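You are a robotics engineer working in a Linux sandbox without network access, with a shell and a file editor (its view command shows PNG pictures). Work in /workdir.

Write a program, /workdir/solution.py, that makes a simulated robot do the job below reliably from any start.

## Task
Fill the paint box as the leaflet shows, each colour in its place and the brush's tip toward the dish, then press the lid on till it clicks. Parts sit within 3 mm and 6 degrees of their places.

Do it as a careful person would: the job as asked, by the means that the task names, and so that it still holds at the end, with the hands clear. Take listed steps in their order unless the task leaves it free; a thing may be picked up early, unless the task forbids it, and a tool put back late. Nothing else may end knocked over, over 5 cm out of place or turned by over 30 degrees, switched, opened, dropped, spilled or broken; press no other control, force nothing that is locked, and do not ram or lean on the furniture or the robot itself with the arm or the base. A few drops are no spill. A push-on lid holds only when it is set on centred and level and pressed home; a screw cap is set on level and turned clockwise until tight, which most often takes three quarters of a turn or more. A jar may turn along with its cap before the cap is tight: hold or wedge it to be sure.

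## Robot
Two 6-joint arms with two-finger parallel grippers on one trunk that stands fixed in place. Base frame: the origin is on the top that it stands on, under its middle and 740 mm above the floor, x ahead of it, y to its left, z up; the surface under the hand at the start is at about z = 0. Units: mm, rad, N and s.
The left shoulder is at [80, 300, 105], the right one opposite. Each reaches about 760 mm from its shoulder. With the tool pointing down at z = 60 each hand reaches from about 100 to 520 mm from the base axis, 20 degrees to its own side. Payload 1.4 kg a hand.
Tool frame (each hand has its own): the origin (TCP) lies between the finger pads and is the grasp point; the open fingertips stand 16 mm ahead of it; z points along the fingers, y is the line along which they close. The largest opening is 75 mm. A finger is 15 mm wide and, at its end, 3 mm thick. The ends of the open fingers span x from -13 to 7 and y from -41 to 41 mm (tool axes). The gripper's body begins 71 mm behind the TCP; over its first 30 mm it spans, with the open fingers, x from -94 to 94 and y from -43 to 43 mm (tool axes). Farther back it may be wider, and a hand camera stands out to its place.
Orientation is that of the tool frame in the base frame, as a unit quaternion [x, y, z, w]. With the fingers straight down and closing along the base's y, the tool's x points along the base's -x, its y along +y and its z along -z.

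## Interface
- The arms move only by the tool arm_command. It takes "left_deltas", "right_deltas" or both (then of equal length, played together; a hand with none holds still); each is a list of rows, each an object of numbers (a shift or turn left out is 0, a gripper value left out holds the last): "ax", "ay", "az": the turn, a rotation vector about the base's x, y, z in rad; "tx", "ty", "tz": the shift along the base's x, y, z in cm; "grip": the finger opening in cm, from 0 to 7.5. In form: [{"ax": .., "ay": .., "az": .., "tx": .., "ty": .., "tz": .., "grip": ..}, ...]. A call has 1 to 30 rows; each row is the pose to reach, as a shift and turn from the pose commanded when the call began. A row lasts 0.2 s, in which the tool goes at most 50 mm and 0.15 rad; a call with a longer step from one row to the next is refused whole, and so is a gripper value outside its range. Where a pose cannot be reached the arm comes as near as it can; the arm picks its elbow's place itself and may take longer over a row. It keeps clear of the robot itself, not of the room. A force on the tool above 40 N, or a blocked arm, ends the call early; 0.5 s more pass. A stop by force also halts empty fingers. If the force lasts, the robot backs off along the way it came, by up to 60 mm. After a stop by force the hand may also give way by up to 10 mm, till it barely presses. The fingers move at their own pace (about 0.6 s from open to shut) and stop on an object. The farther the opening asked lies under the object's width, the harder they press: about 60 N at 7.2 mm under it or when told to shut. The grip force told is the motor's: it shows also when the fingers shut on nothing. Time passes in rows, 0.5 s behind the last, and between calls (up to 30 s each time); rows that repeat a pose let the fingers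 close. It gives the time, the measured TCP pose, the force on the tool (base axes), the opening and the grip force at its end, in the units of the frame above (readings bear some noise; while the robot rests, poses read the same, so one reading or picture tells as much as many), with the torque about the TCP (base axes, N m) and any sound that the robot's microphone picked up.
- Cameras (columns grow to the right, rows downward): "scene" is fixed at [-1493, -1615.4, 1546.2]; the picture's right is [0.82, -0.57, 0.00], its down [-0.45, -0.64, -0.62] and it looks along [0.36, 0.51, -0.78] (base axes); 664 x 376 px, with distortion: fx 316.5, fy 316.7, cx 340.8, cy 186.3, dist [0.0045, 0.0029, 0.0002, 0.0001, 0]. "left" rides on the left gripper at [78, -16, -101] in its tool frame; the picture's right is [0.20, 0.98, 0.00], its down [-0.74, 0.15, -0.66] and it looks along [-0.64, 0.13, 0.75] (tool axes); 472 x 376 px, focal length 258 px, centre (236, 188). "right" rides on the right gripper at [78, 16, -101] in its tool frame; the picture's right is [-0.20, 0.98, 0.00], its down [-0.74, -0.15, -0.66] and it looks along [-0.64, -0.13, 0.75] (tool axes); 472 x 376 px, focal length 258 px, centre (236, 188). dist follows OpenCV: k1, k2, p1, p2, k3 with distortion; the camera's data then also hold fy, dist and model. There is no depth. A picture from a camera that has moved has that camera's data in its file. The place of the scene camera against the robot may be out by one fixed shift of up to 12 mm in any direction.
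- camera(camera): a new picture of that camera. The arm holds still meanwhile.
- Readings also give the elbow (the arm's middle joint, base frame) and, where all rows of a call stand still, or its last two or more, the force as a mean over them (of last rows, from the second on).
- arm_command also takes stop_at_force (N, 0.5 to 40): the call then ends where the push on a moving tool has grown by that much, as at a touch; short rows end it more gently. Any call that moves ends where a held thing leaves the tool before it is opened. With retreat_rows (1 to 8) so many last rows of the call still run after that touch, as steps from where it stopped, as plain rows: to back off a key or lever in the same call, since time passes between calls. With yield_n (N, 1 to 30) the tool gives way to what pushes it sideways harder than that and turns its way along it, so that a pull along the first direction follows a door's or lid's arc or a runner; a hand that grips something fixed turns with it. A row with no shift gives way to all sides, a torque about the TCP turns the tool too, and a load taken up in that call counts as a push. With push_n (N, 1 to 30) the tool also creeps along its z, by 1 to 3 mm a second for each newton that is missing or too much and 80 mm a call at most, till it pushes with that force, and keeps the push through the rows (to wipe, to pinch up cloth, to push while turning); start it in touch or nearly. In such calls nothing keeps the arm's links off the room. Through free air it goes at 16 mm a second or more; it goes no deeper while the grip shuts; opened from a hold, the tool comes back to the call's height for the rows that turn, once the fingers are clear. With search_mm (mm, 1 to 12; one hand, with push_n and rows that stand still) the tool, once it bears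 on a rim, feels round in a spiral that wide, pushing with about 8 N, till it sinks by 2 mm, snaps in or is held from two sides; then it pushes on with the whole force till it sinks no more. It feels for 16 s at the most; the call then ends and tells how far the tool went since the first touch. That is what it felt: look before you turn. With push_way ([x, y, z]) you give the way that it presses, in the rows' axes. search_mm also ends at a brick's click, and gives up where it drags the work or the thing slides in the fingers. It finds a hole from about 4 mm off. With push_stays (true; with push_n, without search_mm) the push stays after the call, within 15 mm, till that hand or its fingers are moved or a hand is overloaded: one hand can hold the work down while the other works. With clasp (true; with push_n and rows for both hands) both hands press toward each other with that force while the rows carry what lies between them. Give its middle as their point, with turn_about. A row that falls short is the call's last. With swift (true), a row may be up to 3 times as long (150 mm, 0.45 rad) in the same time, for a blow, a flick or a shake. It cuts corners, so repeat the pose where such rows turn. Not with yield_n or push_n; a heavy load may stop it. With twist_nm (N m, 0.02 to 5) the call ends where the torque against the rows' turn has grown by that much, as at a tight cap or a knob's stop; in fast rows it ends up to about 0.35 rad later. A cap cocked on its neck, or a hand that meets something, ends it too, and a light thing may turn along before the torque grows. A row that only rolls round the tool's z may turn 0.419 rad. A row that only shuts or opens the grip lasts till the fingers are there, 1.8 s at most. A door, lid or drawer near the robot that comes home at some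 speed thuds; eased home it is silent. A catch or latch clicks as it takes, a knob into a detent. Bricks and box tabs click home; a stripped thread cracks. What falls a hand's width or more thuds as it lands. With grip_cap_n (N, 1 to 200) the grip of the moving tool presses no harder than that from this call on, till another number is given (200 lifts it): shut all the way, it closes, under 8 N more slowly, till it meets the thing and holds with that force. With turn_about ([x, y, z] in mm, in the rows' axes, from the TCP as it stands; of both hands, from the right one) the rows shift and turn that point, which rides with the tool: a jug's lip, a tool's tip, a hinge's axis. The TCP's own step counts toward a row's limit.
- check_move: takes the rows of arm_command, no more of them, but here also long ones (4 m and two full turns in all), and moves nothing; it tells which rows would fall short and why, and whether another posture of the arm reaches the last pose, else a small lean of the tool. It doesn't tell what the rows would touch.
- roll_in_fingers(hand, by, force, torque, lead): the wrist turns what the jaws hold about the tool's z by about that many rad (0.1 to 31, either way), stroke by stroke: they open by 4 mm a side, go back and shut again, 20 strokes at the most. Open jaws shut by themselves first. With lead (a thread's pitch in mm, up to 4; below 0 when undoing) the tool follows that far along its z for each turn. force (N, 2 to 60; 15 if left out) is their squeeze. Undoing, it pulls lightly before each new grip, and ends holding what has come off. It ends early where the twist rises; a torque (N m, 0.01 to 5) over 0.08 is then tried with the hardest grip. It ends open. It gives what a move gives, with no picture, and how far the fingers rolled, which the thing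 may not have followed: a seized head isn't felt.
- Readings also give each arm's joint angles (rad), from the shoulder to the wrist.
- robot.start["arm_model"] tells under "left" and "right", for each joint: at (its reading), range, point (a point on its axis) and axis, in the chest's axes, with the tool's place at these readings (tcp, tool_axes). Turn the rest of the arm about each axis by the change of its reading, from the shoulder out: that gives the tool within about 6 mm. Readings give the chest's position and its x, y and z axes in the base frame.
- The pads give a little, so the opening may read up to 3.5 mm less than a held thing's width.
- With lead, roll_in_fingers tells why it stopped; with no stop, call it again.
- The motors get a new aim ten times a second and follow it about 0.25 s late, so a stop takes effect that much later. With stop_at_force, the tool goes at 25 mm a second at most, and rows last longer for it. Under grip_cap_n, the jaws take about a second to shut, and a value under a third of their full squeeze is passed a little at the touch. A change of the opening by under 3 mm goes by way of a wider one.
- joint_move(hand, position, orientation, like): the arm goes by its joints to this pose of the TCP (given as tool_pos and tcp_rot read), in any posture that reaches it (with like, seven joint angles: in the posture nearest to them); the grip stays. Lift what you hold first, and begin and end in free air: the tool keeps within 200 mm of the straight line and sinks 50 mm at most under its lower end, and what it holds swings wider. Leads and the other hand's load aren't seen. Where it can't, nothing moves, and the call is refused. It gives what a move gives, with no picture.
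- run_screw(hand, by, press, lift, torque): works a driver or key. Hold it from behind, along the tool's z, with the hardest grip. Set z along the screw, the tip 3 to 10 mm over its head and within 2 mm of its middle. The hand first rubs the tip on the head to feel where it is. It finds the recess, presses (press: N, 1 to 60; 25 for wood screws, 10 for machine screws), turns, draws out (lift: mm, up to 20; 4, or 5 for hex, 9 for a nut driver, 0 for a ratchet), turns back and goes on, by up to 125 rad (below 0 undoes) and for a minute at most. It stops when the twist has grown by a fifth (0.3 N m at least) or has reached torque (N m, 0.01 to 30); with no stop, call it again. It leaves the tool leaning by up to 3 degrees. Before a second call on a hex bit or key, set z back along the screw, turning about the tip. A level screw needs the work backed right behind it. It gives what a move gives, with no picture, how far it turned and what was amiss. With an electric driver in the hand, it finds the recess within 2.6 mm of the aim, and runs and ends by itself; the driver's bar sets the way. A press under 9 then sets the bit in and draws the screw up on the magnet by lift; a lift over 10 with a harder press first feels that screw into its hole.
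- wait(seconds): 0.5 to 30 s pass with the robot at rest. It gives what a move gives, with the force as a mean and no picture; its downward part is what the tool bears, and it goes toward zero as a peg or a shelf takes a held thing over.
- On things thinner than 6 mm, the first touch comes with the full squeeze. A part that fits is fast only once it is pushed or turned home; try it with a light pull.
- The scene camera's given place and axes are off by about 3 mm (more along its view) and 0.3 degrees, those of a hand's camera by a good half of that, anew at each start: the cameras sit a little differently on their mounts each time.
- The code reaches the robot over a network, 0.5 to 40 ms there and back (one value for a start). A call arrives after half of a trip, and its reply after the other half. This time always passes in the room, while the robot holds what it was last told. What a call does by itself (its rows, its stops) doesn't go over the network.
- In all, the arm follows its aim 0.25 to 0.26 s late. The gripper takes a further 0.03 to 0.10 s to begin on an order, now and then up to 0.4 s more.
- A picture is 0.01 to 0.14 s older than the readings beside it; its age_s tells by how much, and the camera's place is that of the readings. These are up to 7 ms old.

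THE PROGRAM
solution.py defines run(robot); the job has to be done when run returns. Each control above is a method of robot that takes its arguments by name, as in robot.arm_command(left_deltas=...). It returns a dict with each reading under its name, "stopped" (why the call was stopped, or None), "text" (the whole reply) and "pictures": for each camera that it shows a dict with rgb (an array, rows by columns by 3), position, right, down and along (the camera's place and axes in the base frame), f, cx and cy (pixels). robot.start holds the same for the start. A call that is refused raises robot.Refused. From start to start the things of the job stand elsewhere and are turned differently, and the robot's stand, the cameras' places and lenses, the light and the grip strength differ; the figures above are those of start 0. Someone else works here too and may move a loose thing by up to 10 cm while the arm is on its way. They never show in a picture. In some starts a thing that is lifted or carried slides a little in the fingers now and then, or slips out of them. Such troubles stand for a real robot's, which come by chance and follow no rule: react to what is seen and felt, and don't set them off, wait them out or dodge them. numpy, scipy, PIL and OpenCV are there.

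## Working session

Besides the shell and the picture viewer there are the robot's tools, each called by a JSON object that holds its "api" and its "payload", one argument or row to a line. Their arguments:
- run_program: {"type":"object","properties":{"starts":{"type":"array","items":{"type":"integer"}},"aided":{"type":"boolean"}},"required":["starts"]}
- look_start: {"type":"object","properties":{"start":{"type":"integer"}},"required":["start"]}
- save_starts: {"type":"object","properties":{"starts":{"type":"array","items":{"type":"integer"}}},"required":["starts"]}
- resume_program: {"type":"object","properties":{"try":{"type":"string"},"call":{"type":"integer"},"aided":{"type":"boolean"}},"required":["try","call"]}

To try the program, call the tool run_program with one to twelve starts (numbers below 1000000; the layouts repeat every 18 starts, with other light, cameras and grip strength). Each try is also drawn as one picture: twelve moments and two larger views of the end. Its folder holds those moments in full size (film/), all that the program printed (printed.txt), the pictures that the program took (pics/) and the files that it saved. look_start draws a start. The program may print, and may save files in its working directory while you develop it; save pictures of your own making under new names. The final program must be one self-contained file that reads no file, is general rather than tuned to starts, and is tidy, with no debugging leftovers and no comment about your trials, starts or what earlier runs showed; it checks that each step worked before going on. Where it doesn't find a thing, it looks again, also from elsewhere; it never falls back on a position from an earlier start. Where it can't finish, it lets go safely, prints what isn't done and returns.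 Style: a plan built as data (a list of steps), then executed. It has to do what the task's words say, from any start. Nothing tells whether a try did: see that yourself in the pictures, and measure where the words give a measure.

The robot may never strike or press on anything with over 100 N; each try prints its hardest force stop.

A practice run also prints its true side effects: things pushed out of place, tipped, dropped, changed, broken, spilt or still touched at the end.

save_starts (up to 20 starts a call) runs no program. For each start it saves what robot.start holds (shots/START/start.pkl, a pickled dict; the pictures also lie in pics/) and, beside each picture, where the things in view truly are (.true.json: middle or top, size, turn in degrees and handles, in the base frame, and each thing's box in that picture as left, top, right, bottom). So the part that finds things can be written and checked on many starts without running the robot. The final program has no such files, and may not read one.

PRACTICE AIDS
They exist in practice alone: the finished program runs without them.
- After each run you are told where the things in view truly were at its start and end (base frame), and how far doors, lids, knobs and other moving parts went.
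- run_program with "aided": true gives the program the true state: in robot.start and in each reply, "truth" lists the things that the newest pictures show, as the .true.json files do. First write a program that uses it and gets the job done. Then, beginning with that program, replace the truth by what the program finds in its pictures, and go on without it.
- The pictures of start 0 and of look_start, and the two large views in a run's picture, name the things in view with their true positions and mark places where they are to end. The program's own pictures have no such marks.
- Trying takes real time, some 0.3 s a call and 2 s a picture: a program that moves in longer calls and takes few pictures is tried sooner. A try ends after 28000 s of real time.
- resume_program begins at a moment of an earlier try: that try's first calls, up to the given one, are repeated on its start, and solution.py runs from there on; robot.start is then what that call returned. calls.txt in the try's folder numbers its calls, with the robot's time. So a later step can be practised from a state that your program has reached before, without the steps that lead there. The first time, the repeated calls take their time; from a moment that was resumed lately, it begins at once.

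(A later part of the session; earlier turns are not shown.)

{"api": "run_program", "payload": {
  "starts": [1028,5,1041,1036],
  "aided": true
}}

```text
start 1028: the program ran to its end; ended at 866 s after 613 calls; force stops 0; side effects: none; picture: runs/044_start1028/film.png
truly, at the start (base frame, mm): paint box middle [234.0, 186.0, 5.0], turned 6.0 degrees; pan rail middle [500.0, 357.0, 4.0], turned -89.0 degrees; mixing dish middle [380.0, 107.0, 6.0], turned -72.0 degrees; paint brush middle [421.0, 332.0, 13.0], turned -90.0 degrees; paint box lid middle [468.0, 88.0, 10.0], turned 80.0 degrees; brush rest middle [421.0, 354.0, 6.0], turned -90.0 degrees; grey paint pan middle [326.0, 340.0, 10.0], turned -83.0 degrees; paint pan tray middle [299.0, 390.0, 6.0], turned -90.0 degrees; paint pan tray middle [299.0, -100.0, 6.0], turned -90.0 degrees; paint box leaflet middle [634.0, 92.0, 133.0], turned -91.0 degrees
truly, at the end (base frame, mm): paint box middle [233.0, 185.0, 5.0], turned 6.0 degrees; pan rail middle [214.0, 191.0, 10.0], turned 6.0 degrees; yellow paint pan middle [129.0, 182.0, 15.0], turned 6.0 degrees; orange paint pan middle [224.0, 28.0, 6.0], turned 155.0 degrees; red paint pan middle [167.0, 186.0, 15.0], turned 6.0 degrees; pink paint pan middle [272.0, -251.0, 6.0], turned -103.0 degrees; teal paint pan middle [304.0, 263.0, 6.0], turned -149.0 degrees; green paint pan middle [124.0, 97.0, 6.0], turned -119.0 degrees; brown paint pan middle [280.0, 198.0, 15.0], turned -174.0 degrees; black paint pan middle [255.0, 264.0, 6.0], turned -136.0 degrees; mixing dish middle [380.0, 107.0, 6.0], turned -72.0 degrees; paint box lid middle [468.0, 88.0, 10.0], turned 80.0 degrees; paint pan tray middle [299.0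, 390.0, 6.0], turned -90.0 degrees; paint pan tray middle [299.0, -100.0, 6.0], turned -90.0 degrees
Trying again, as the brown pan is not where it was.
Trying again, as the red pan is not seen upright yet.
calls 613 pics 124 cpu 130

start 5: the program ran to its end; ended at 692 s after 506 calls; force stops 0; side effects: none; picture: runs/044_start5/film.png
truly, at the start (base frame, mm): paint box middle [294.0, 145.0, 5.0], turned -90.0 degrees; pan rail middle [381.0, 187.0, 4.0], turned -91.0 degrees; yellow paint pan middle [385.0, 511.0, 6.0], turned 148.0 degrees; purple paint pan middle [502.0, -104.0, 6.0], turned -95.0 degrees; black paint pan middle [427.0, 297.0, 6.0], turned 170.0 degrees; paint brush middle [432.0, 400.0, 13.0], turned -75.0 degrees; paint box lid middle [466.0, 135.0, 10.0], turned -83.0 degrees; grey paint pan middle [326.0, 340.0, 10.0], turned -83.0 degrees; brush rest middle [426.0, 421.0, 6.0], turned -75.0 degrees; paint pan tray middle [299.0, 390.0, 6.0], turned -90.0 degrees; paint pan tray middle [299.0, -100.0, 6.0], turned -90.0 degrees; paint box leaflet middle [650.0, 256.0, 133.0], turned -91.0 degrees
truly, at the end (base frame, mm): paint box middle [296.0, 147.0, 5.0], turned -91.0 degrees; pan rail middle [303.0, 165.0, 10.0], turned -91.0 degrees; yellow paint pan middle [304.0, 250.0, 15.0], turned 89.0 degrees; blue paint pan middle [302.0, 156.0, 15.0], turned -91.0 degrees; teal paint pan middle [346.0, 167.0, 6.0], turned 0.0 degrees; green paint pan middle [302.0, 118.0, 15.0], turned -91.0 degrees; black paint pan middle [427.0, 297.0, 6.0], turned 170.0 degrees; paint brush middle [432.0, 400.0, 13.0], turned -75.0 degrees; paint box lid middle [466.0, 135.0, 10.0], turned -83.0 degrees; grey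 paint pan middle [326.0, 340.0, 10.0], turned -83.0 degrees; paint pan tray middle [299.0, 390.0, 6.0], turned -90.0 degrees; paint pan tray middle [299.0, -100.0, 6.0], turned -90.0 degrees; brush rest middle [426.0, 421.0, 6.0], turned -75.0 degrees; paint box leaflet middle [650.0, 256.0, 133.0], turned -91.0 degrees
Trying again, as the blue pan is not seen upright yet.
calls 506 pics 107 cpu 92

start 1041: the program ran to its end; ended at 700 s after 534 calls; force stops 0; side effects: none; picture: runs/044_start1041/film.png
truly, at the start (base frame, mm): paint box middle [310.0, 226.0, 5.0], turned -88.0 degrees; pan rail middle [379.0, 260.0, 4.0], turned -90.0 degrees; blue paint pan middle [406.0, 350.0, 6.0], turned 160.0 degrees; teal paint pan middle [424.0, 523.0, 6.0], turned 173.0 degrees; mixing dish middle [462.0, -57.0, 6.0], turned 157.0 degrees; paint brush middle [473.0, 410.0, 13.0], turned -82.0 degrees; paint box lid middle [450.0, 185.0, 10.0], turned -97.0 degrees; brush rest middle [470.0, 432.0, 6.0], turned -82.0 degrees; paint box leaflet middle [617.0, 198.0, 133.0], turned -89.0 degrees; paint pan tray middle [187.0, 499.0, 6.0], turned -75.0 degrees; paint pan tray middle [272.0, -26.0, 6.0], turned -71.0 degrees
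truly, at the end (base frame, mm): paint box middle [309.0, 227.0, 5.0], turned -88.0 degrees; pan rail middle [315.0, 245.0, 10.0], turned -88.0 degrees; orange paint pan middle [312.0, 311.0, 15.0], turned -88.0 degrees; blue paint pan middle [315.0, 236.0, 15.0], turned 92.0 degrees; teal paint pan middle [424.0, 523.0, 6.0], turned 173.0 degrees; black paint pan middle [318.0, 160.0, 15.0], turned -88.0 degrees; mixing dish middle [462.0, -57.0, 6.0], turned 157.0 degrees; paint brush middle [473.0, 410.0, 13.0], turned -82.0 degrees; paint box lid middle [450.0, 185.0, 10.0], turned -97.0 degrees; brush rest middle [470.0, 432.0, 6.0], turned -82.0 degrees; paint pan tray middle [272.0, -26.0, 6.0], turned -71.0 degrees; paint box leaflet middle [617.0, 198.0, 133.0], turned -89.0 degrees; paint pan tray middle [187.0, 499.0, 6.0], turned -75.0 degrees
Trying again, as the blue pan is not seen upright yet.
calls 534 pics 109 cpu 91

start 1036: the program ran to its end; ended at 646 s after 485 calls; force stops 0; side effects: none; picture: runs/044_start1036/film.png
truly, at the start (base frame, mm): paint box middle [199.0, 104.0, 5.0], turned -89.0 degrees; pan rail middle [273.0, 97.0, 4.0], turned -90.0 degrees; paint box lid middle [384.0, 96.0, 10.0], turned -96.0 degrees; paint pan tray middle [199.0, 340.0, 6.0], turned -90.0 degrees; paint box leaflet middle [543.0, 95.0, 133.0], turned -90.0 degrees; paint pan tray middle [199.0, -150.0, 6.0], turned -90.0 degrees
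truly, at the end (base frame, mm): paint box middle [198.0, 107.0, 5.0], turned -90.0 degrees; pan rail middle [205.0, 125.0, 10.0], turned -90.0 degrees; yellow paint pan middle [137.0, 192.0, 6.0], turned 95.0 degrees; pink paint pan middle [316.0, 128.0, 6.0], turned -23.0 degrees; purple paint pan middle [204.0, 135.0, 15.0], turned 90.0 degrees; blue paint pan middle [205.0, 116.0, 15.0], turned 91.0 degrees; green paint pan middle [205.0, 78.0, 15.0], turned 91.0 degrees; brown paint pan middle [286.0, -279.0, 6.0], turned -75.0 degrees; mixing dish middle [343.0, -68.0, 6.0], turned -48.0 degrees; paint brush middle [306.0, 304.0, 13.0], turned -95.0 degrees; paint box lid middle [384.0, 96.0, 10.0], turned -96.0 degrees; grey paint pan middle [226.0, 290.0, 10.0], turned -83.0 degrees; paint pan tray middle [199.0, 340.0, 6.0], turned -90.0 degrees; brush rest middle [308.0, 326.0, 6.0], turned -95.0 degrees; paint pan tray middle [199.0, -150.0, 6.0], turned -90.0 degrees; paint box leaflet middle [543.0, 95.0, 133.0], turned -90.0 degrees
Trying again, as the purple pan is not seen upright yet.
calls 485 pics 102 cpu 84
```

```bash
cd /workdir && ls runs | tail -5 && grep -h -E "FLIPPED|SPOT|RECOVERED" runs/044_*/notes.txt | head -60; wc -l src/*; grep -n "rediscover" -r src | head
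```

```text
043_start5
044_start1028
044_start1036
044_start1041
044_start5
180 FLIPPED brown False (11.0, 19.0, 16) [159. -33.   0.] -150 ([164.0, -32.0, 8.0], 30.0, 90)
194 SPOT (11.0, 19.0, 16) 26 ([164.0, -32.0, 8.0], 30.0, 90)
223 SPOT (11.0, 19.0, 16) 29 ([164.0, -32.0, 8.0], 30.0, 90)
254 SPOT (16, 19, 11) 31 ([164.0, -34.0, 6.0], -149.0, 0)
303 RECOVERED brown ([281.0, 198.0, 15.0], -174.0, 0)
333 FLIPPED yellow False (11.0, 16, 19) [263. 123.   0.] 0 ([266.0, 121.0, 10.0], -93.0, 90)
337 SPOT (11.0, 16, 19) 178 ([266.0, 121.0, 10.0], -93.0, 90)
368 SPOT (16, 19, 11) 119 ([275.0, 122.0, 6.0], -61.0, 0)
409 RECOVERED yellow ([130.0, 182.0, 15.0], 6.0, 0)
463 FLIPPED red False (11.0, 19.0, 16) [225.  81.   0.] 0 ([228.0, 79.0, 8.0], -2.0, 90)
497 FLIPPED red False (16, 19.0, 11) [222.  82.   0.] 0 ([228.0, 83.0, 6.0], -173.0, 180)
501 SPOT (16, 19.0, 11) 8 ([228.0, 83.0, 6.0], -173.0, 180)
541 SPOT (11.0, 19.0, 16) -1 ([228.0, 80.0, 8.0], -2.0, 90)
571 SPOT (16, 19, 11) -2 ([226.0, 80.0, 6.0], -2.0, 0)
613 RECOVERED red ([167.0, 186.0, 15.0], 6.0, 0)
147 FLIPPED blue True (11.0, 19.0, 16) [288. 455.   0.] 57 ([269.0, 462.0, 8.0], -118.0, 90)
151 SPOT (11.0, 19.0, 16) -119 ([269.0, 462.0, 8.0], -118.0, 90)
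180 SPOT (16, 19, 11) 120 ([270.0, 465.0, 6.0], -57.0, 0)
238 RECOVERED blue ([205.0, 115.0, 15.0], 91.0, 0)
252 SPOT (16, 19, 11) 132 ([107.0, 106.0, 6.0], 134.0, 0)
293 RECOVERED green ([205.0, 78.0, 15.0], 91.0, 0)
344 FLIPPED purple False (11.0, 19.0, 16) [264. 113.   0.] 0 ([262.0, 122.0, 8.0], -178.0, 90)
374 FLIPPED purple True (16, 19.0, 11) [265. 111.  -0.] -1 ([262.0, 120.0, 6.0], 2.0, 180)
378 SPOT (16, 19.0, 11) 0 ([262.0, 120.0, 6.0], 2.0, 180)
409 SPOT (11.0, 19.0, 16) 0 ([263.0, 121.0, 8.0], -179.0, 90)
436 SPOT (16, 19, 11) -1 ([262.0, 119.0, 6.0], -178.0, 0)
485 RECOVERED purple ([204.0, 135.0, 15.0], 90.0, 0)
125 SPOT (16, 19, 11) 44 ([122.0, 233.0, 6.0], 44.0, 0)
178 RECOVERED orange ([313.0, 311.0, 15.0], -88.0, 0)
230 FLIPPED black False (11.0, 16, 19) [312. 400.   0.] 0 ([306.0, 401.0, 10.0], 90.0, 90)
255 SPOT (11.0, 16, 19) 178 ([306.0, 401.0, 10.0], 90.0, 90)
286 SPOT (16, 19, 11) -1 ([304.0, 457.0, 6.0], 0.0, 0)
330 RECOVERED black ([318.0, 160.0, 15.0], -88.0, 0)
390 FLIPPED blue False (11.0, 19.0, 16) [317. 395.   0.] 60 ([311.0, 396.0, 8.0], -117.0, 90)
420 FLIPPED blue True (16, 19.0, 11) [312. 401.  -0.] -2 ([308.0, 404.0, 6.0], 0.0, 180)
424 SPOT (16, 19.0, 11) 0 ([308.0, 404.0, 6.0], 0.0, 180)
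457 SPOT (11.0, 19.0, 16) 58 ([310.0, 398.0, 8.0], -153.0, 90)
489 SPOT (16, 19, 11) -5 ([310.0, 403.0, 6.0], 177.0, 0)
534 RECOVERED blue ([315.0, 236.0, 15.0], 92.0, 0)
138 FLIPPED yellow False (11.0, 19.0, 16) [214. 529.   0.] 0 ([224.0, 520.0, 8.0], -4.0, 90)
142 SPOT (11.0, 19.0, 16) 178 ([224.0, 520.0, 8.0], -4.0, 90)
171 SPOT (16, 19, 11) 0 ([222.0, 521.0, 6.0], 179.0, 0)
210 RECOVERED yellow ([305.0, 250.0, 15.0], 89.0, 0)
241 FLIPPED green True (11.0, 16, 19) [215.  64.  -0.] -149 ([215.0, 59.0, 10.0], 119.0, 90)
249 SPOT (11.0, 16, 19) 28 ([215.0, 59.0, 10.0], 119.0, 90)
276 SPOT (16, 19, 11) 150 ([211.0, 59.0, 6.0], -31.0, 0)
316 RECOVERED green ([302.0, 117.0, 15.0], -91.0, 0)
367 FLIPPED blue False (11.0, 19.0, 16) [210.  64.   0.] -120 ([211.0, 61.0, 8.0], 58.0, 90)
394 FLIPPED blue False (16, 19.0, 11) [204.  58.   0.] 30 ([206.0, 54.0, 6.0], 28.0, 180)
398 SPOT (16, 19.0, 11) 30 ([206.0, 54.0, 6.0], 28.0, 180)
435 SPOT (11.0, 19.0, 16) -121 ([213.0, 62.0, 8.0], 59.0, 90)
465 SPOT (16, 19, 11) 29 ([205.0, 54.0, 6.0], -152.0, 0)
506 RECOVERED blue ([302.0, 156.0, 15.0], -91.0, 0)
   105 src/a_geometry.py
   127 src/b_shapes.py
   203 src/c_belief.py
   197 src/d_view.py
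   349 src/e_world.py
   259 src/f_arm.py
   306 src/g_planner.py
   436 src/h_job.py
    45 src/i_plan.py
  2027 total
src/e_world.py:337:    def rediscover(self, thing, view):
src/h_job.py:78:        if self.world.rediscover(thing, view) and thing is self.box:
```

```bash
cd /workdir && cat src/a_geometry.py src/b_shapes.py src/c_belief.py
```

```text
"""Fills the paint box as its leaflet shows and presses the lid on.

PLAN, at the end, lists the steps, and a Worker carries them out. The things are found by their colours and outlines in
the pictures of the hand cameras. One filter holds their poses together with the errors of the arms, and each picture
corrects it. A step counts as done only once its result is seen or heard; otherwise it is tried again.
"""
import itertools
from collections import Counter, defaultdict, deque
from contextlib import suppress
from dataclasses import dataclass, replace
from functools import cache, cached_property

import cv2
import numpy as np
from scipy.linalg import block_diag
from scipy.spatial.transform import Rotation

# ---------------------------------------------------------------- geometry (mm, rad)

X, Y, Z = np.eye(3)
DOWN = np.diag([-1.0, 1.0, -1.0])
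AREA = np.array([(-20, -520), (720, 780)])  # the corners of the part of the table that is searched


def norm(v):
    return np.linalg.norm(v, axis=-1)


def unit(v):
    return v / np.maximum(norm(v), 1e-9)[..., None]


def rot(vector):
    return cv2.Rodrigues(np.asarray(vector, float))[0]


def rotvec(matrix):
    return Rotation.from_matrix(matrix).as_rotvec()


def pose(place=(0, 0, 0), axes=np.eye(3)):
    T = np.eye(4)
    T[:3, :3], T[:3, 3] = axes, place
    return T


def flat(x, y, z=0.0, yaw=0.0):
    return pose((x, y, z), rot(Z * yaw))


def inverse(T):
    return pose(-T[:3, :3].T @ T[:3, 3], T[:3, :3].T)


def carry(T, points):
    return np.asarray(points, float) @ T[:3, :3].T + T[:3, 3]


def nudged(T, step):
    """T after a small shift and turn (six numbers) in its own frame."""
    return T @ pose(step[:3], rot(step[3:]))


def offset(T, other):
    """The step for which nudged(T, step) is other."""
    D = inverse(T) @ other
    return np.r_[D[:3, 3], rotvec(D[:3, :3])]


def adjoint(T):
    """Turns a step in the frame T into the same step in the frame that T is given in."""
    R = T[:3, :3]
    return np.block([[R, np.cross(T[:3, 3], R.T).T], [np.zeros((3, 3)), R]])


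def yaw_of(T):
    return np.arctan2(T[1, 0] - T[0, 1], T[0, 0] + T[1, 1])


def tilt_of(T):
    return np.arccos(np.clip(T[2, 2], -1, 1))


def wrap(angle, period=2 * np.pi):
    return (angle + period / 2) % period - period / 2


def off_line(points, a, b):
    """How far the points lie from the line between a and b."""
    return norm(points - a - np.outer(np.clip((points - a) @ unit(b - a), 0, norm(b - a)), unit(b - a)))


def off_block(points, half):
    """How far the points lie outside a block round the origin with these half sides; below 0 inside it."""
    beyond = abs(points) - half
    return norm(np.maximum(beyond, 0)) + np.minimum(beyond.max(-1), 0)


def grid(*ranges):
    return np.array(list(itertools.product(*ranges)), float)


def swung(a, b):
    """The turn about the origin that takes the direction a to the direction b."""
    return pose(axes=rot(np.cross(unit(a), unit(b))))
# ---------------------------------------------------------------- what the things look like

# Colours as they appear where the table reads (180, 180, 180).
PAINTS = dict(yellow=(205, 182, 55), orange=(195, 112, 52), red=(160, 50, 52), pink=(198, 133, 178),
              purple=(98, 68, 155), blue=(50, 79, 162), teal=(46, 129, 147), green=(68, 124, 72),
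              brown=(94, 65, 50), black=(40, 41, 46), grey=(112, 119, 135))
COLOURS = dict(PAINTS, pine=(140, 121, 95), table=(150, 150, 150), shade=(100, 99, 98))
GLARES = (0, 16, 36)  # white that a glossy surface may add


class Outline:
    """Points along a thing's edges.

    An edge is (start, end, the side that is brighter, the side from which it shows or zero).
    With a radius, the edges are those of a rod along x and turn to face the eye.
    """

    def __init__(self, edges, channel="grey", step=2.0, radius=0.0):
        counts = [int(min(norm(b - a) / step, 12 + norm(b - a) / 8)) + 2 for a, b, _, _ in edges]
        a, b, self.bright, self.shows = (np.repeat(column, counts, 0) for column in zip(*edges))
        self.points = a + (b - a) * np.concatenate([np.linspace(0, 1, n) for n in counts])[:, None]
        self.along, self.channel, self.radius = unit(b - a), channel, radius
        self.at_once = len(self.points) - self.shows.any(1).sum() / 2

    def facing(self, eye):
        """The outline's frame in the thing's, for an eye at that place."""
        if not self.radius:
            return np.eye(4)
        axis = Z * self.radius
        return pose(axis, rot(X * np.arctan2(-eye[1], eye[2] - self.radius))) @ pose(-axis)


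def edge(a, b, bright, shows=0 * Z, trim=0.0):
    a, b = np.array(a, float), np.array(b, float)
    return a + unit(b - a) * trim, b - unit(b - a) * trim, bright, shows


def border(x0, x1, y0, y1, z, bright, shows, trim=1.5):
    """A level rectangle's edges. bright and shows: 1 for the outside, -1 for the inside."""
    sides = ((x0, y0, x1, y0, -Y), (x0, y1, x1, y1, Y), (x0, y0, x0, y1, -X), (x1, y0, x1, y1, X))
    return [edge((a, b, z), (c, d, z), out * bright, out * shows, trim) for a, b, c, d, out in sides]


def rim(x, y, z, bright, shows, trim=1.5):
    return border(-x, x, -y, y, z, bright, shows, trim)


def dark_block(x, y, z, trim):
    return rim(x, y, 0, 1, 1, trim) + rim(x, y, z, 1, -1, trim)


def recess(x0, x1, y0, y1, top, floor):
    return border(x0, x1, y0, y1, top, 1, 0, 2) + border(x0, x1, y0, y1, floor, -1, -1, 3.5)


def fingers(gap):
    """The outline of the fingers in the tool frame."""
    edges = []
    for side in (1, -1):
        corners = [(7, 22, -52), (7, 6.7, -14.5), (7, 1.5, 14.5), (7, 0, 14.5), (-7, 0, 14.5), (-27, 0, -15)]
        shoulder, knee, nail, tip, heel, back = (corners + Y * gap / 2) * (1, side, 1)
        edges += [edge(shoulder, knee, Y * side, trim=2), edge(knee, nail, Y * side, trim=2)]
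        if gap > 30:
            edges += [edge(tip, heel, -Y * side, trim=2), edge(heel, back, -Y * side, trim=2)]
    return Outline(edges)


def patch(x, y, z, step):
    """Points that fill a level rectangle with these half sides."""
    return grid(np.linspace(-x, x, int(2 * x / step) + 2), np.linspace(-y, y, int(2 * y / step) + 2), [z])


def ring(x, y, z, step):
    points = patch(x, y, z, step)
    return points[(abs(points[:, 0]) == x) | (abs(points[:, 1]) == y)]


@dataclass(eq=False)
class Kind:
    """A kind of thing. Its origin is in the middle of its underside."""
    size: tuple
    outline: Outline
    marks: tuple = ()  # a colour, points that have it, points that lack it
    period: float = np.pi  # the turn after which it looks the same
    blur: tuple = (0.12, 0.4, 0.002)  # what a fit is off by: across the view, along it, in turn
    held: Outline = None  # what still shows in the shade of the fingers


SLOTS = 19.0 * (np.arange(10) - 4.5)
SHEET = pose((0, -96, 0), rot(X * np.radians(60)))

BOX = Kind((242, 56, 10.8),
           Outline(dark_block(121, 28, 6.2, 6) + rim(117.95, 24.66, 10.8, -1, 1, 5)
                   + recess(-114.8, 79.65, -5.9, 20.9, 10.8, 6.8) + recess(83.4, 114.3, -20.5, 20.5, 10.8, 6.8)
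                   + recess(-107, 46.8, -20.6, -9.8, 10.8, 6.8)),
           ("brown", np.r_[ring(117, 24, 9, 10), patch(12, 7, 9, 7) + (64, -15, 0)], ring(127, 34, 9, 15)), 2 * np.pi)
LID = Kind((242, 56, 20.5), Outline(dark_block(121, 28, 20.2, 6) + rim(45.3, 13.4, 20.8, -1, 0)),
           ("brown", ring(115, 22, 20, 15), np.r_[ring(129, 38, 20, 30), patch(38, 7, 20, 8)]))
RAIL = Kind((193, 26, 8),
            Outline(sum((recess(x - 8.35, x + 8.35, -9.8, 9.8, 8, 4) for x in SLOTS), [])
                    + rim(96.5, 13, 8, -1, 1) + rim(96.5, 13, 0, 1, 1)),
            ("steel", patch(91, 8, 8, 12), ring(103, 20, 8, 12)))
PAN = Kind((16, 19, 11), Outline(rim(6.93, 8.44, 10.8, 1, 0, 1.2) + rim(8.14, 9.65, 11, -1, 0), "white", 1.5),
           blur=(0.1, 1.3, 0.01),
           held=Outline(rim(6.8, 8.3, 10.8, 1, 1, 2) + 2 * rim(8, 9.5, 0.9, -1, 1, 2), "white", 1))
# A pan that has fallen on its side or on its end, with the paint toward +x, or on its face.
TUMBLED = [Kind((2 * x, 2 * y, z), Outline(rim(x, y, z, -1, 0), "white", 1.2),
                ("china", patch(x - 2.5, y - 2.5, z, 3), ring(x + 3, y + 3, z, 4)), blur=(0.2, 3.0, 0.02))
           for x, y, z in ((5.5, 9.5, 16), (5.5, 8, 19), (8, 9.5, 11))]
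FACE_DOWN = TUMBLED[2]
DISH = Kind((30, 40, 12), Outline(rim(14.75, 19.7, 11.5, -1, 0, 3), "white"),
            ("china", ring(12, 17, 12, 6), ring(19, 24, 12, 6)), blur=(0.2, 3.0, 0.01),
            held=Outline(2 * rim(15, 20, 1.3, -1, 1, 3), "white", 1))
HANDLE = -22 * X  # the middle of the brush's handle
BRUSH = Kind((152, 9, 9),
             Outline([edge((-70, 4.22 * side, 4.5), (28, 4.22 * side, 4.5), Y * side) for side in (1, -1)]
                     + 4 * [edge((x, -1.2, z), (x, 1.2, z), X * side)
                            for x, z, side in ((-77.3, 4.5, -1), (33.5, 7.5, 1))], "unred", radius=4.5),
             ("lacquer", patch(51, 1, 13, 6) + HANDLE, ring(62, 11, 13, 8) + HANDLE), 2 * np.pi, (0.3, 3.0, 0.01))
TRAY = Kind((175, 135, 11), Outline(dark_block(87.5, 67.5, 9, 10), "cool"),
            ("pine", ring(78, 58, 8, 15), ring(95, 75, 8, 15)), blur=(0.8, 3.0, 0.02))
REST = Kind((88, 28, 12), None)
LEAFLET = Kind((420, 193, 265), None,  # known by the three brown lids in its lowest row
               ("brown", carry(SHEET, grid(np.add.outer((-185, -105, -52, 28, 81, 165), (0, 11, 22)).flat, [52], [0])),
                carry(SHEET, np.r_[grid((-203, -67, 67, 125, 145, 203), [52], [0]),
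                                   grid(range(-180, 60, 30), [84], [0]),
                                   grid(range(-50, 190, 30), [18], [0])])), 2 * np.pi)
# ---------------------------------------------------------------- where things are believed to be


class Belief:
    """A Kalman filter over the arms' errors and all poses. Each node keeps its own estimate."""

    def __init__(self):
        self.P, self.nodes = np.zeros((0, 0)), []

    def add(self, node, sigmas):
        self.P = block_diag(self.P, np.diag(np.square(sigmas)))
        self.nodes.append(node)
        return slice(len(self.P) - len(sigmas), len(self.P))

    def state(self):
        return self.P.copy(), [dict(vars(node)) for node in self.nodes]

    def restore(self, state):
        self.P = state[0].copy()
        for node, values in zip(self.nodes, state[1]):
            vars(node).update(values)

    def loosen(self, node, sigmas, keep=1.0):
        """Adds doubt to a node, of whose old doubt only the share keep stays."""
        self.P[node.at] *= np.reshape(keep, (-1, 1))
        self.P[:, node.at] *= keep
        self.P[node.at, node.at] += np.diag(np.square(sigmas))

    def recast(self, node, rows):
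        """The node's error is from now on this mix of the errors so far."""
        self.P[node.at] = rows @ self.P
        self.P[:, node.at] = self.P @ rows.T

    def surprise(self, rows, misses):
        return misses @ np.linalg.solve(rows @ self.P @ rows.T + np.eye(len(misses)), misses)

    def absorb(self, measure, rounds=2):
        """measure() gives rows and misses, both in units of their noise."""
        moved = np.zeros(len(self.P))
        for _ in range(rounds):
            rows, misses = measure()
            spread = rows @ self.P
            gain = np.linalg.solve(spread @ rows.T + np.eye(len(misses)), spread).T
            step = gain @ (misses + rows @ moved) - moved
            moved += step
            for node in self.nodes:
                node.shift(step[node.at])
        self.P -= gain @ spread
        self.P = (self.P + self.P.T) / 2


class Frame:
    """An estimated pose T in a parent frame, or in the base frame."""

    def __init__(self, belief, parent, T, sigmas):
        self.belief, self.parent, self.T = belief, parent, T
        self.at = belief.add(self, sigmas)

    def shift(self, step):
        self.T = nudged(self.T, step)

    def pose(self):
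        return self.parent.pose() @ self.T if self.parent else self.T

    def rows(self):
        """How the pose depends on all the errors."""
        if self.parent:
            rows = adjoint(inverse(self.T)) @ self.parent.rows()
        else:
            rows = np.zeros((6, len(self.belief.P)))
        rows[:, self.at] = np.eye(6)
        return rows

    def seen_from(self, other):
        """The pose in another frame, and its rows."""
        if other is None:
            return self.pose(), self.rows()
        T = inverse(other.pose()) @ self.pose()
        return T, self.rows() - adjoint(inverse(T)) @ other.rows()

    def attach(self, parent):
        self.T, rows = self.seen_from(parent)
        self.parent = parent
        self.belief.recast(self, rows)

    def loosen(self, sigmas, keep=1.0):
        self.belief.loosen(self, sigmas, keep)

    def assume(self, parent, T, sigmas):
        self.parent, self.T = parent, T
        self.loosen(sigmas, keep=0.0)


JOINTS = [0, 1, 3, 4, 5, 6]


class Chain:
    """An arm's kinematics, as its motors have them."""

    def __init__(self, start, side):
        model = start["arm_model"][side]
        chest = pose(start["chest position"], np.transpose(start["chest axes"]))
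        self.zero = np.array(model["at"])[JOINTS]
        self.low, self.high = np.array(model["range"])[JOINTS].T
        self.points = carry(chest, model["point"])[JOINTS]
        self.axes = unit(np.array(model["axis"])[JOINTS] @ chest[:3, :3].T)
        self.tool = chest @ pose(model["tcp"], rot(rotvec(np.transpose(model["tool_axes"]))))

    def links(self, q):
        """The tool's pose, and each joint's axis and a point on it."""
        T, axes, points = np.eye(4), np.empty((6, 3)), np.empty((6, 3))
        for i, (axis, point) in enumerate(zip(self.axes, self.points)):
            axes[i], points[i] = T[:3, :3] @ axis, carry(T, point)
            R = rot(axis * (q[i] - self.zero[i]))
            T = T @ pose(point - R @ point, R)
        return T @ self.tool, axes, points

    def reach(self, q):
        """The tool's pose, and its step (in its own frame) for a step of each joint."""
        T, axes, points = self.links(q)
        return T, np.c_[np.cross(axes, T[:3, 3] - points) @ T[:3, :3], axes @ T[:3, :3]].T

    def solve(self, T, q, margin=0.0):
        """The joints near q that reach T and keep that margin to their limits, or None."""
        scale = np.array([1, 1, 1, 200, 200, 200])
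        for _ in range(25):
            now, steps = self.reach(q)
            miss, steps = scale * offset(now, T), scale[:, None] * steps
            if norm(miss) < 0.01:
                return q
            change = np.linalg.solve(steps.T @ steps + 25 * np.eye(6), steps.T @ miss)
            q, before = np.clip(q + change / max(1, abs(change).max() / 0.5), self.low + margin, self.high - margin), q
            if abs(q - before).max() < 1e-4 * min(norm(miss), 10):
                break
        return None


class Linkage:
    """An arm's true kinematics: each joint is off by an offset, a slope, its play and its sag."""

    MIDDLE = np.array([0, 0, 1.6, 1, 1.57, 0])
    PLAY = 1e-3 * np.array([2.7, 1.0, 1.0, 2, 2, 2])
    USUAL = 1e-3 * np.array([[0] * 6, [0] * 6, [-2.5, -0.2, -0.8, -1.8, -2, -2], [0] * 6])
    DOUBT = 1e-3 * np.array([[15, 20, 25, 30, 30, 55], [15] * 6, [0.8] * 6, [0, 15, 15, 15, 15, 0]])

    def __init__(self, belief, chain):
        self.belief, self.chain, self.errors = belief, chain, self.USUAL.flatten()
        self.at = belief.add(self, self.DOUBT.ravel())
        self.place(chain.zero, np.zeros(6))

    def causes(self, q, play):
        T, steps = self.chain.reach(q)
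        lever = -T[2, :3] @ steps[:3] / 300
        return np.hstack([np.eye(6), np.diag(q - self.MIDDLE), np.diag(play), np.diag(lever)])

    def place(self, q, play):
        self.q, self.play, self.mix = q, play, self.causes(q, play)
        self.shift(0)

    def shift(self, step):
        self.errors = self.errors + step
        self.T, self.steps = self.chain.reach(self.q + self.mix @ self.errors)

    def pose(self):
        return self.T

    def rows(self):
        rows = np.zeros((6, len(self.belief.P)))
        rows[:, self.at] = self.steps @ self.mix
        return rows


class Hand:
    """The estimated frames of one hand: its tool and its camera."""

    MOUNT = pose((77.5, -16.1, -100.8), rot((-0.5996, -0.4881, 1.3036)))
    WANDER = np.array([0.8, 0.8, 0.8, 0.004, 0.004, 0.004])

    def __init__(self, belief, start, side):
        self.side, self.sign = side, 1 if side == "left" else -1
        self.chain = Chain(start, side)
        self.linkage = Linkage(belief, self.chain)
        self.tool = Frame(belief, self.linkage, np.eye(4), self.WANDER)
        mount = np.diag([1, self.sign, 1, 1]) @ self.MOUNT @ np.diag([self.sign, 1, 1, 1])
        self.camera = Frame(belief, self.tool, mount, [1.7, 1.7, 2.5, 0.003, 0.003, 0.003])
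        self.gap, self.load = start[side + "_finger_gap"], None

    def read(self, reply):
        """Takes in a reply's readings. The tool's place is read more finely than the joints."""
        q = np.array(reply[self.side + "_joint angles"])[JOINTS]
        told = pose(reply[self.side + "_tool_pos"], Rotation.from_quat(reply[self.side + "_tcp_rot"]).as_matrix())
        T, steps = self.chain.reach(q)
        weighed = steps.T / np.array([0.08, 0.08, 0.08, 8e-4, 8e-4, 8e-4]) ** 2
        q = q + np.linalg.solve(weighed @ steps + np.eye(6) / 7e-4 ** 2, weighed @ offset(T, told))
        self.gap = reply[self.side + "_finger_gap"]
        self.place(q, np.clip(self.linkage.play + (q - self.linkage.q) / Linkage.PLAY, -1, 1))

    def place(self, q, play):
        """What the linkage leaves unexplained changes as the joints move."""
        keep = np.exp(-(norm(q - self.linkage.q) + 0.005) / 0.6)
        self.linkage.place(q, play)
        self.tool.T = nudged(np.eye(4), keep * offset(np.eye(4), self.tool.T))
        self.tool.loosen(self.WANDER * np.sqrt(1 - keep ** 2), keep)
```

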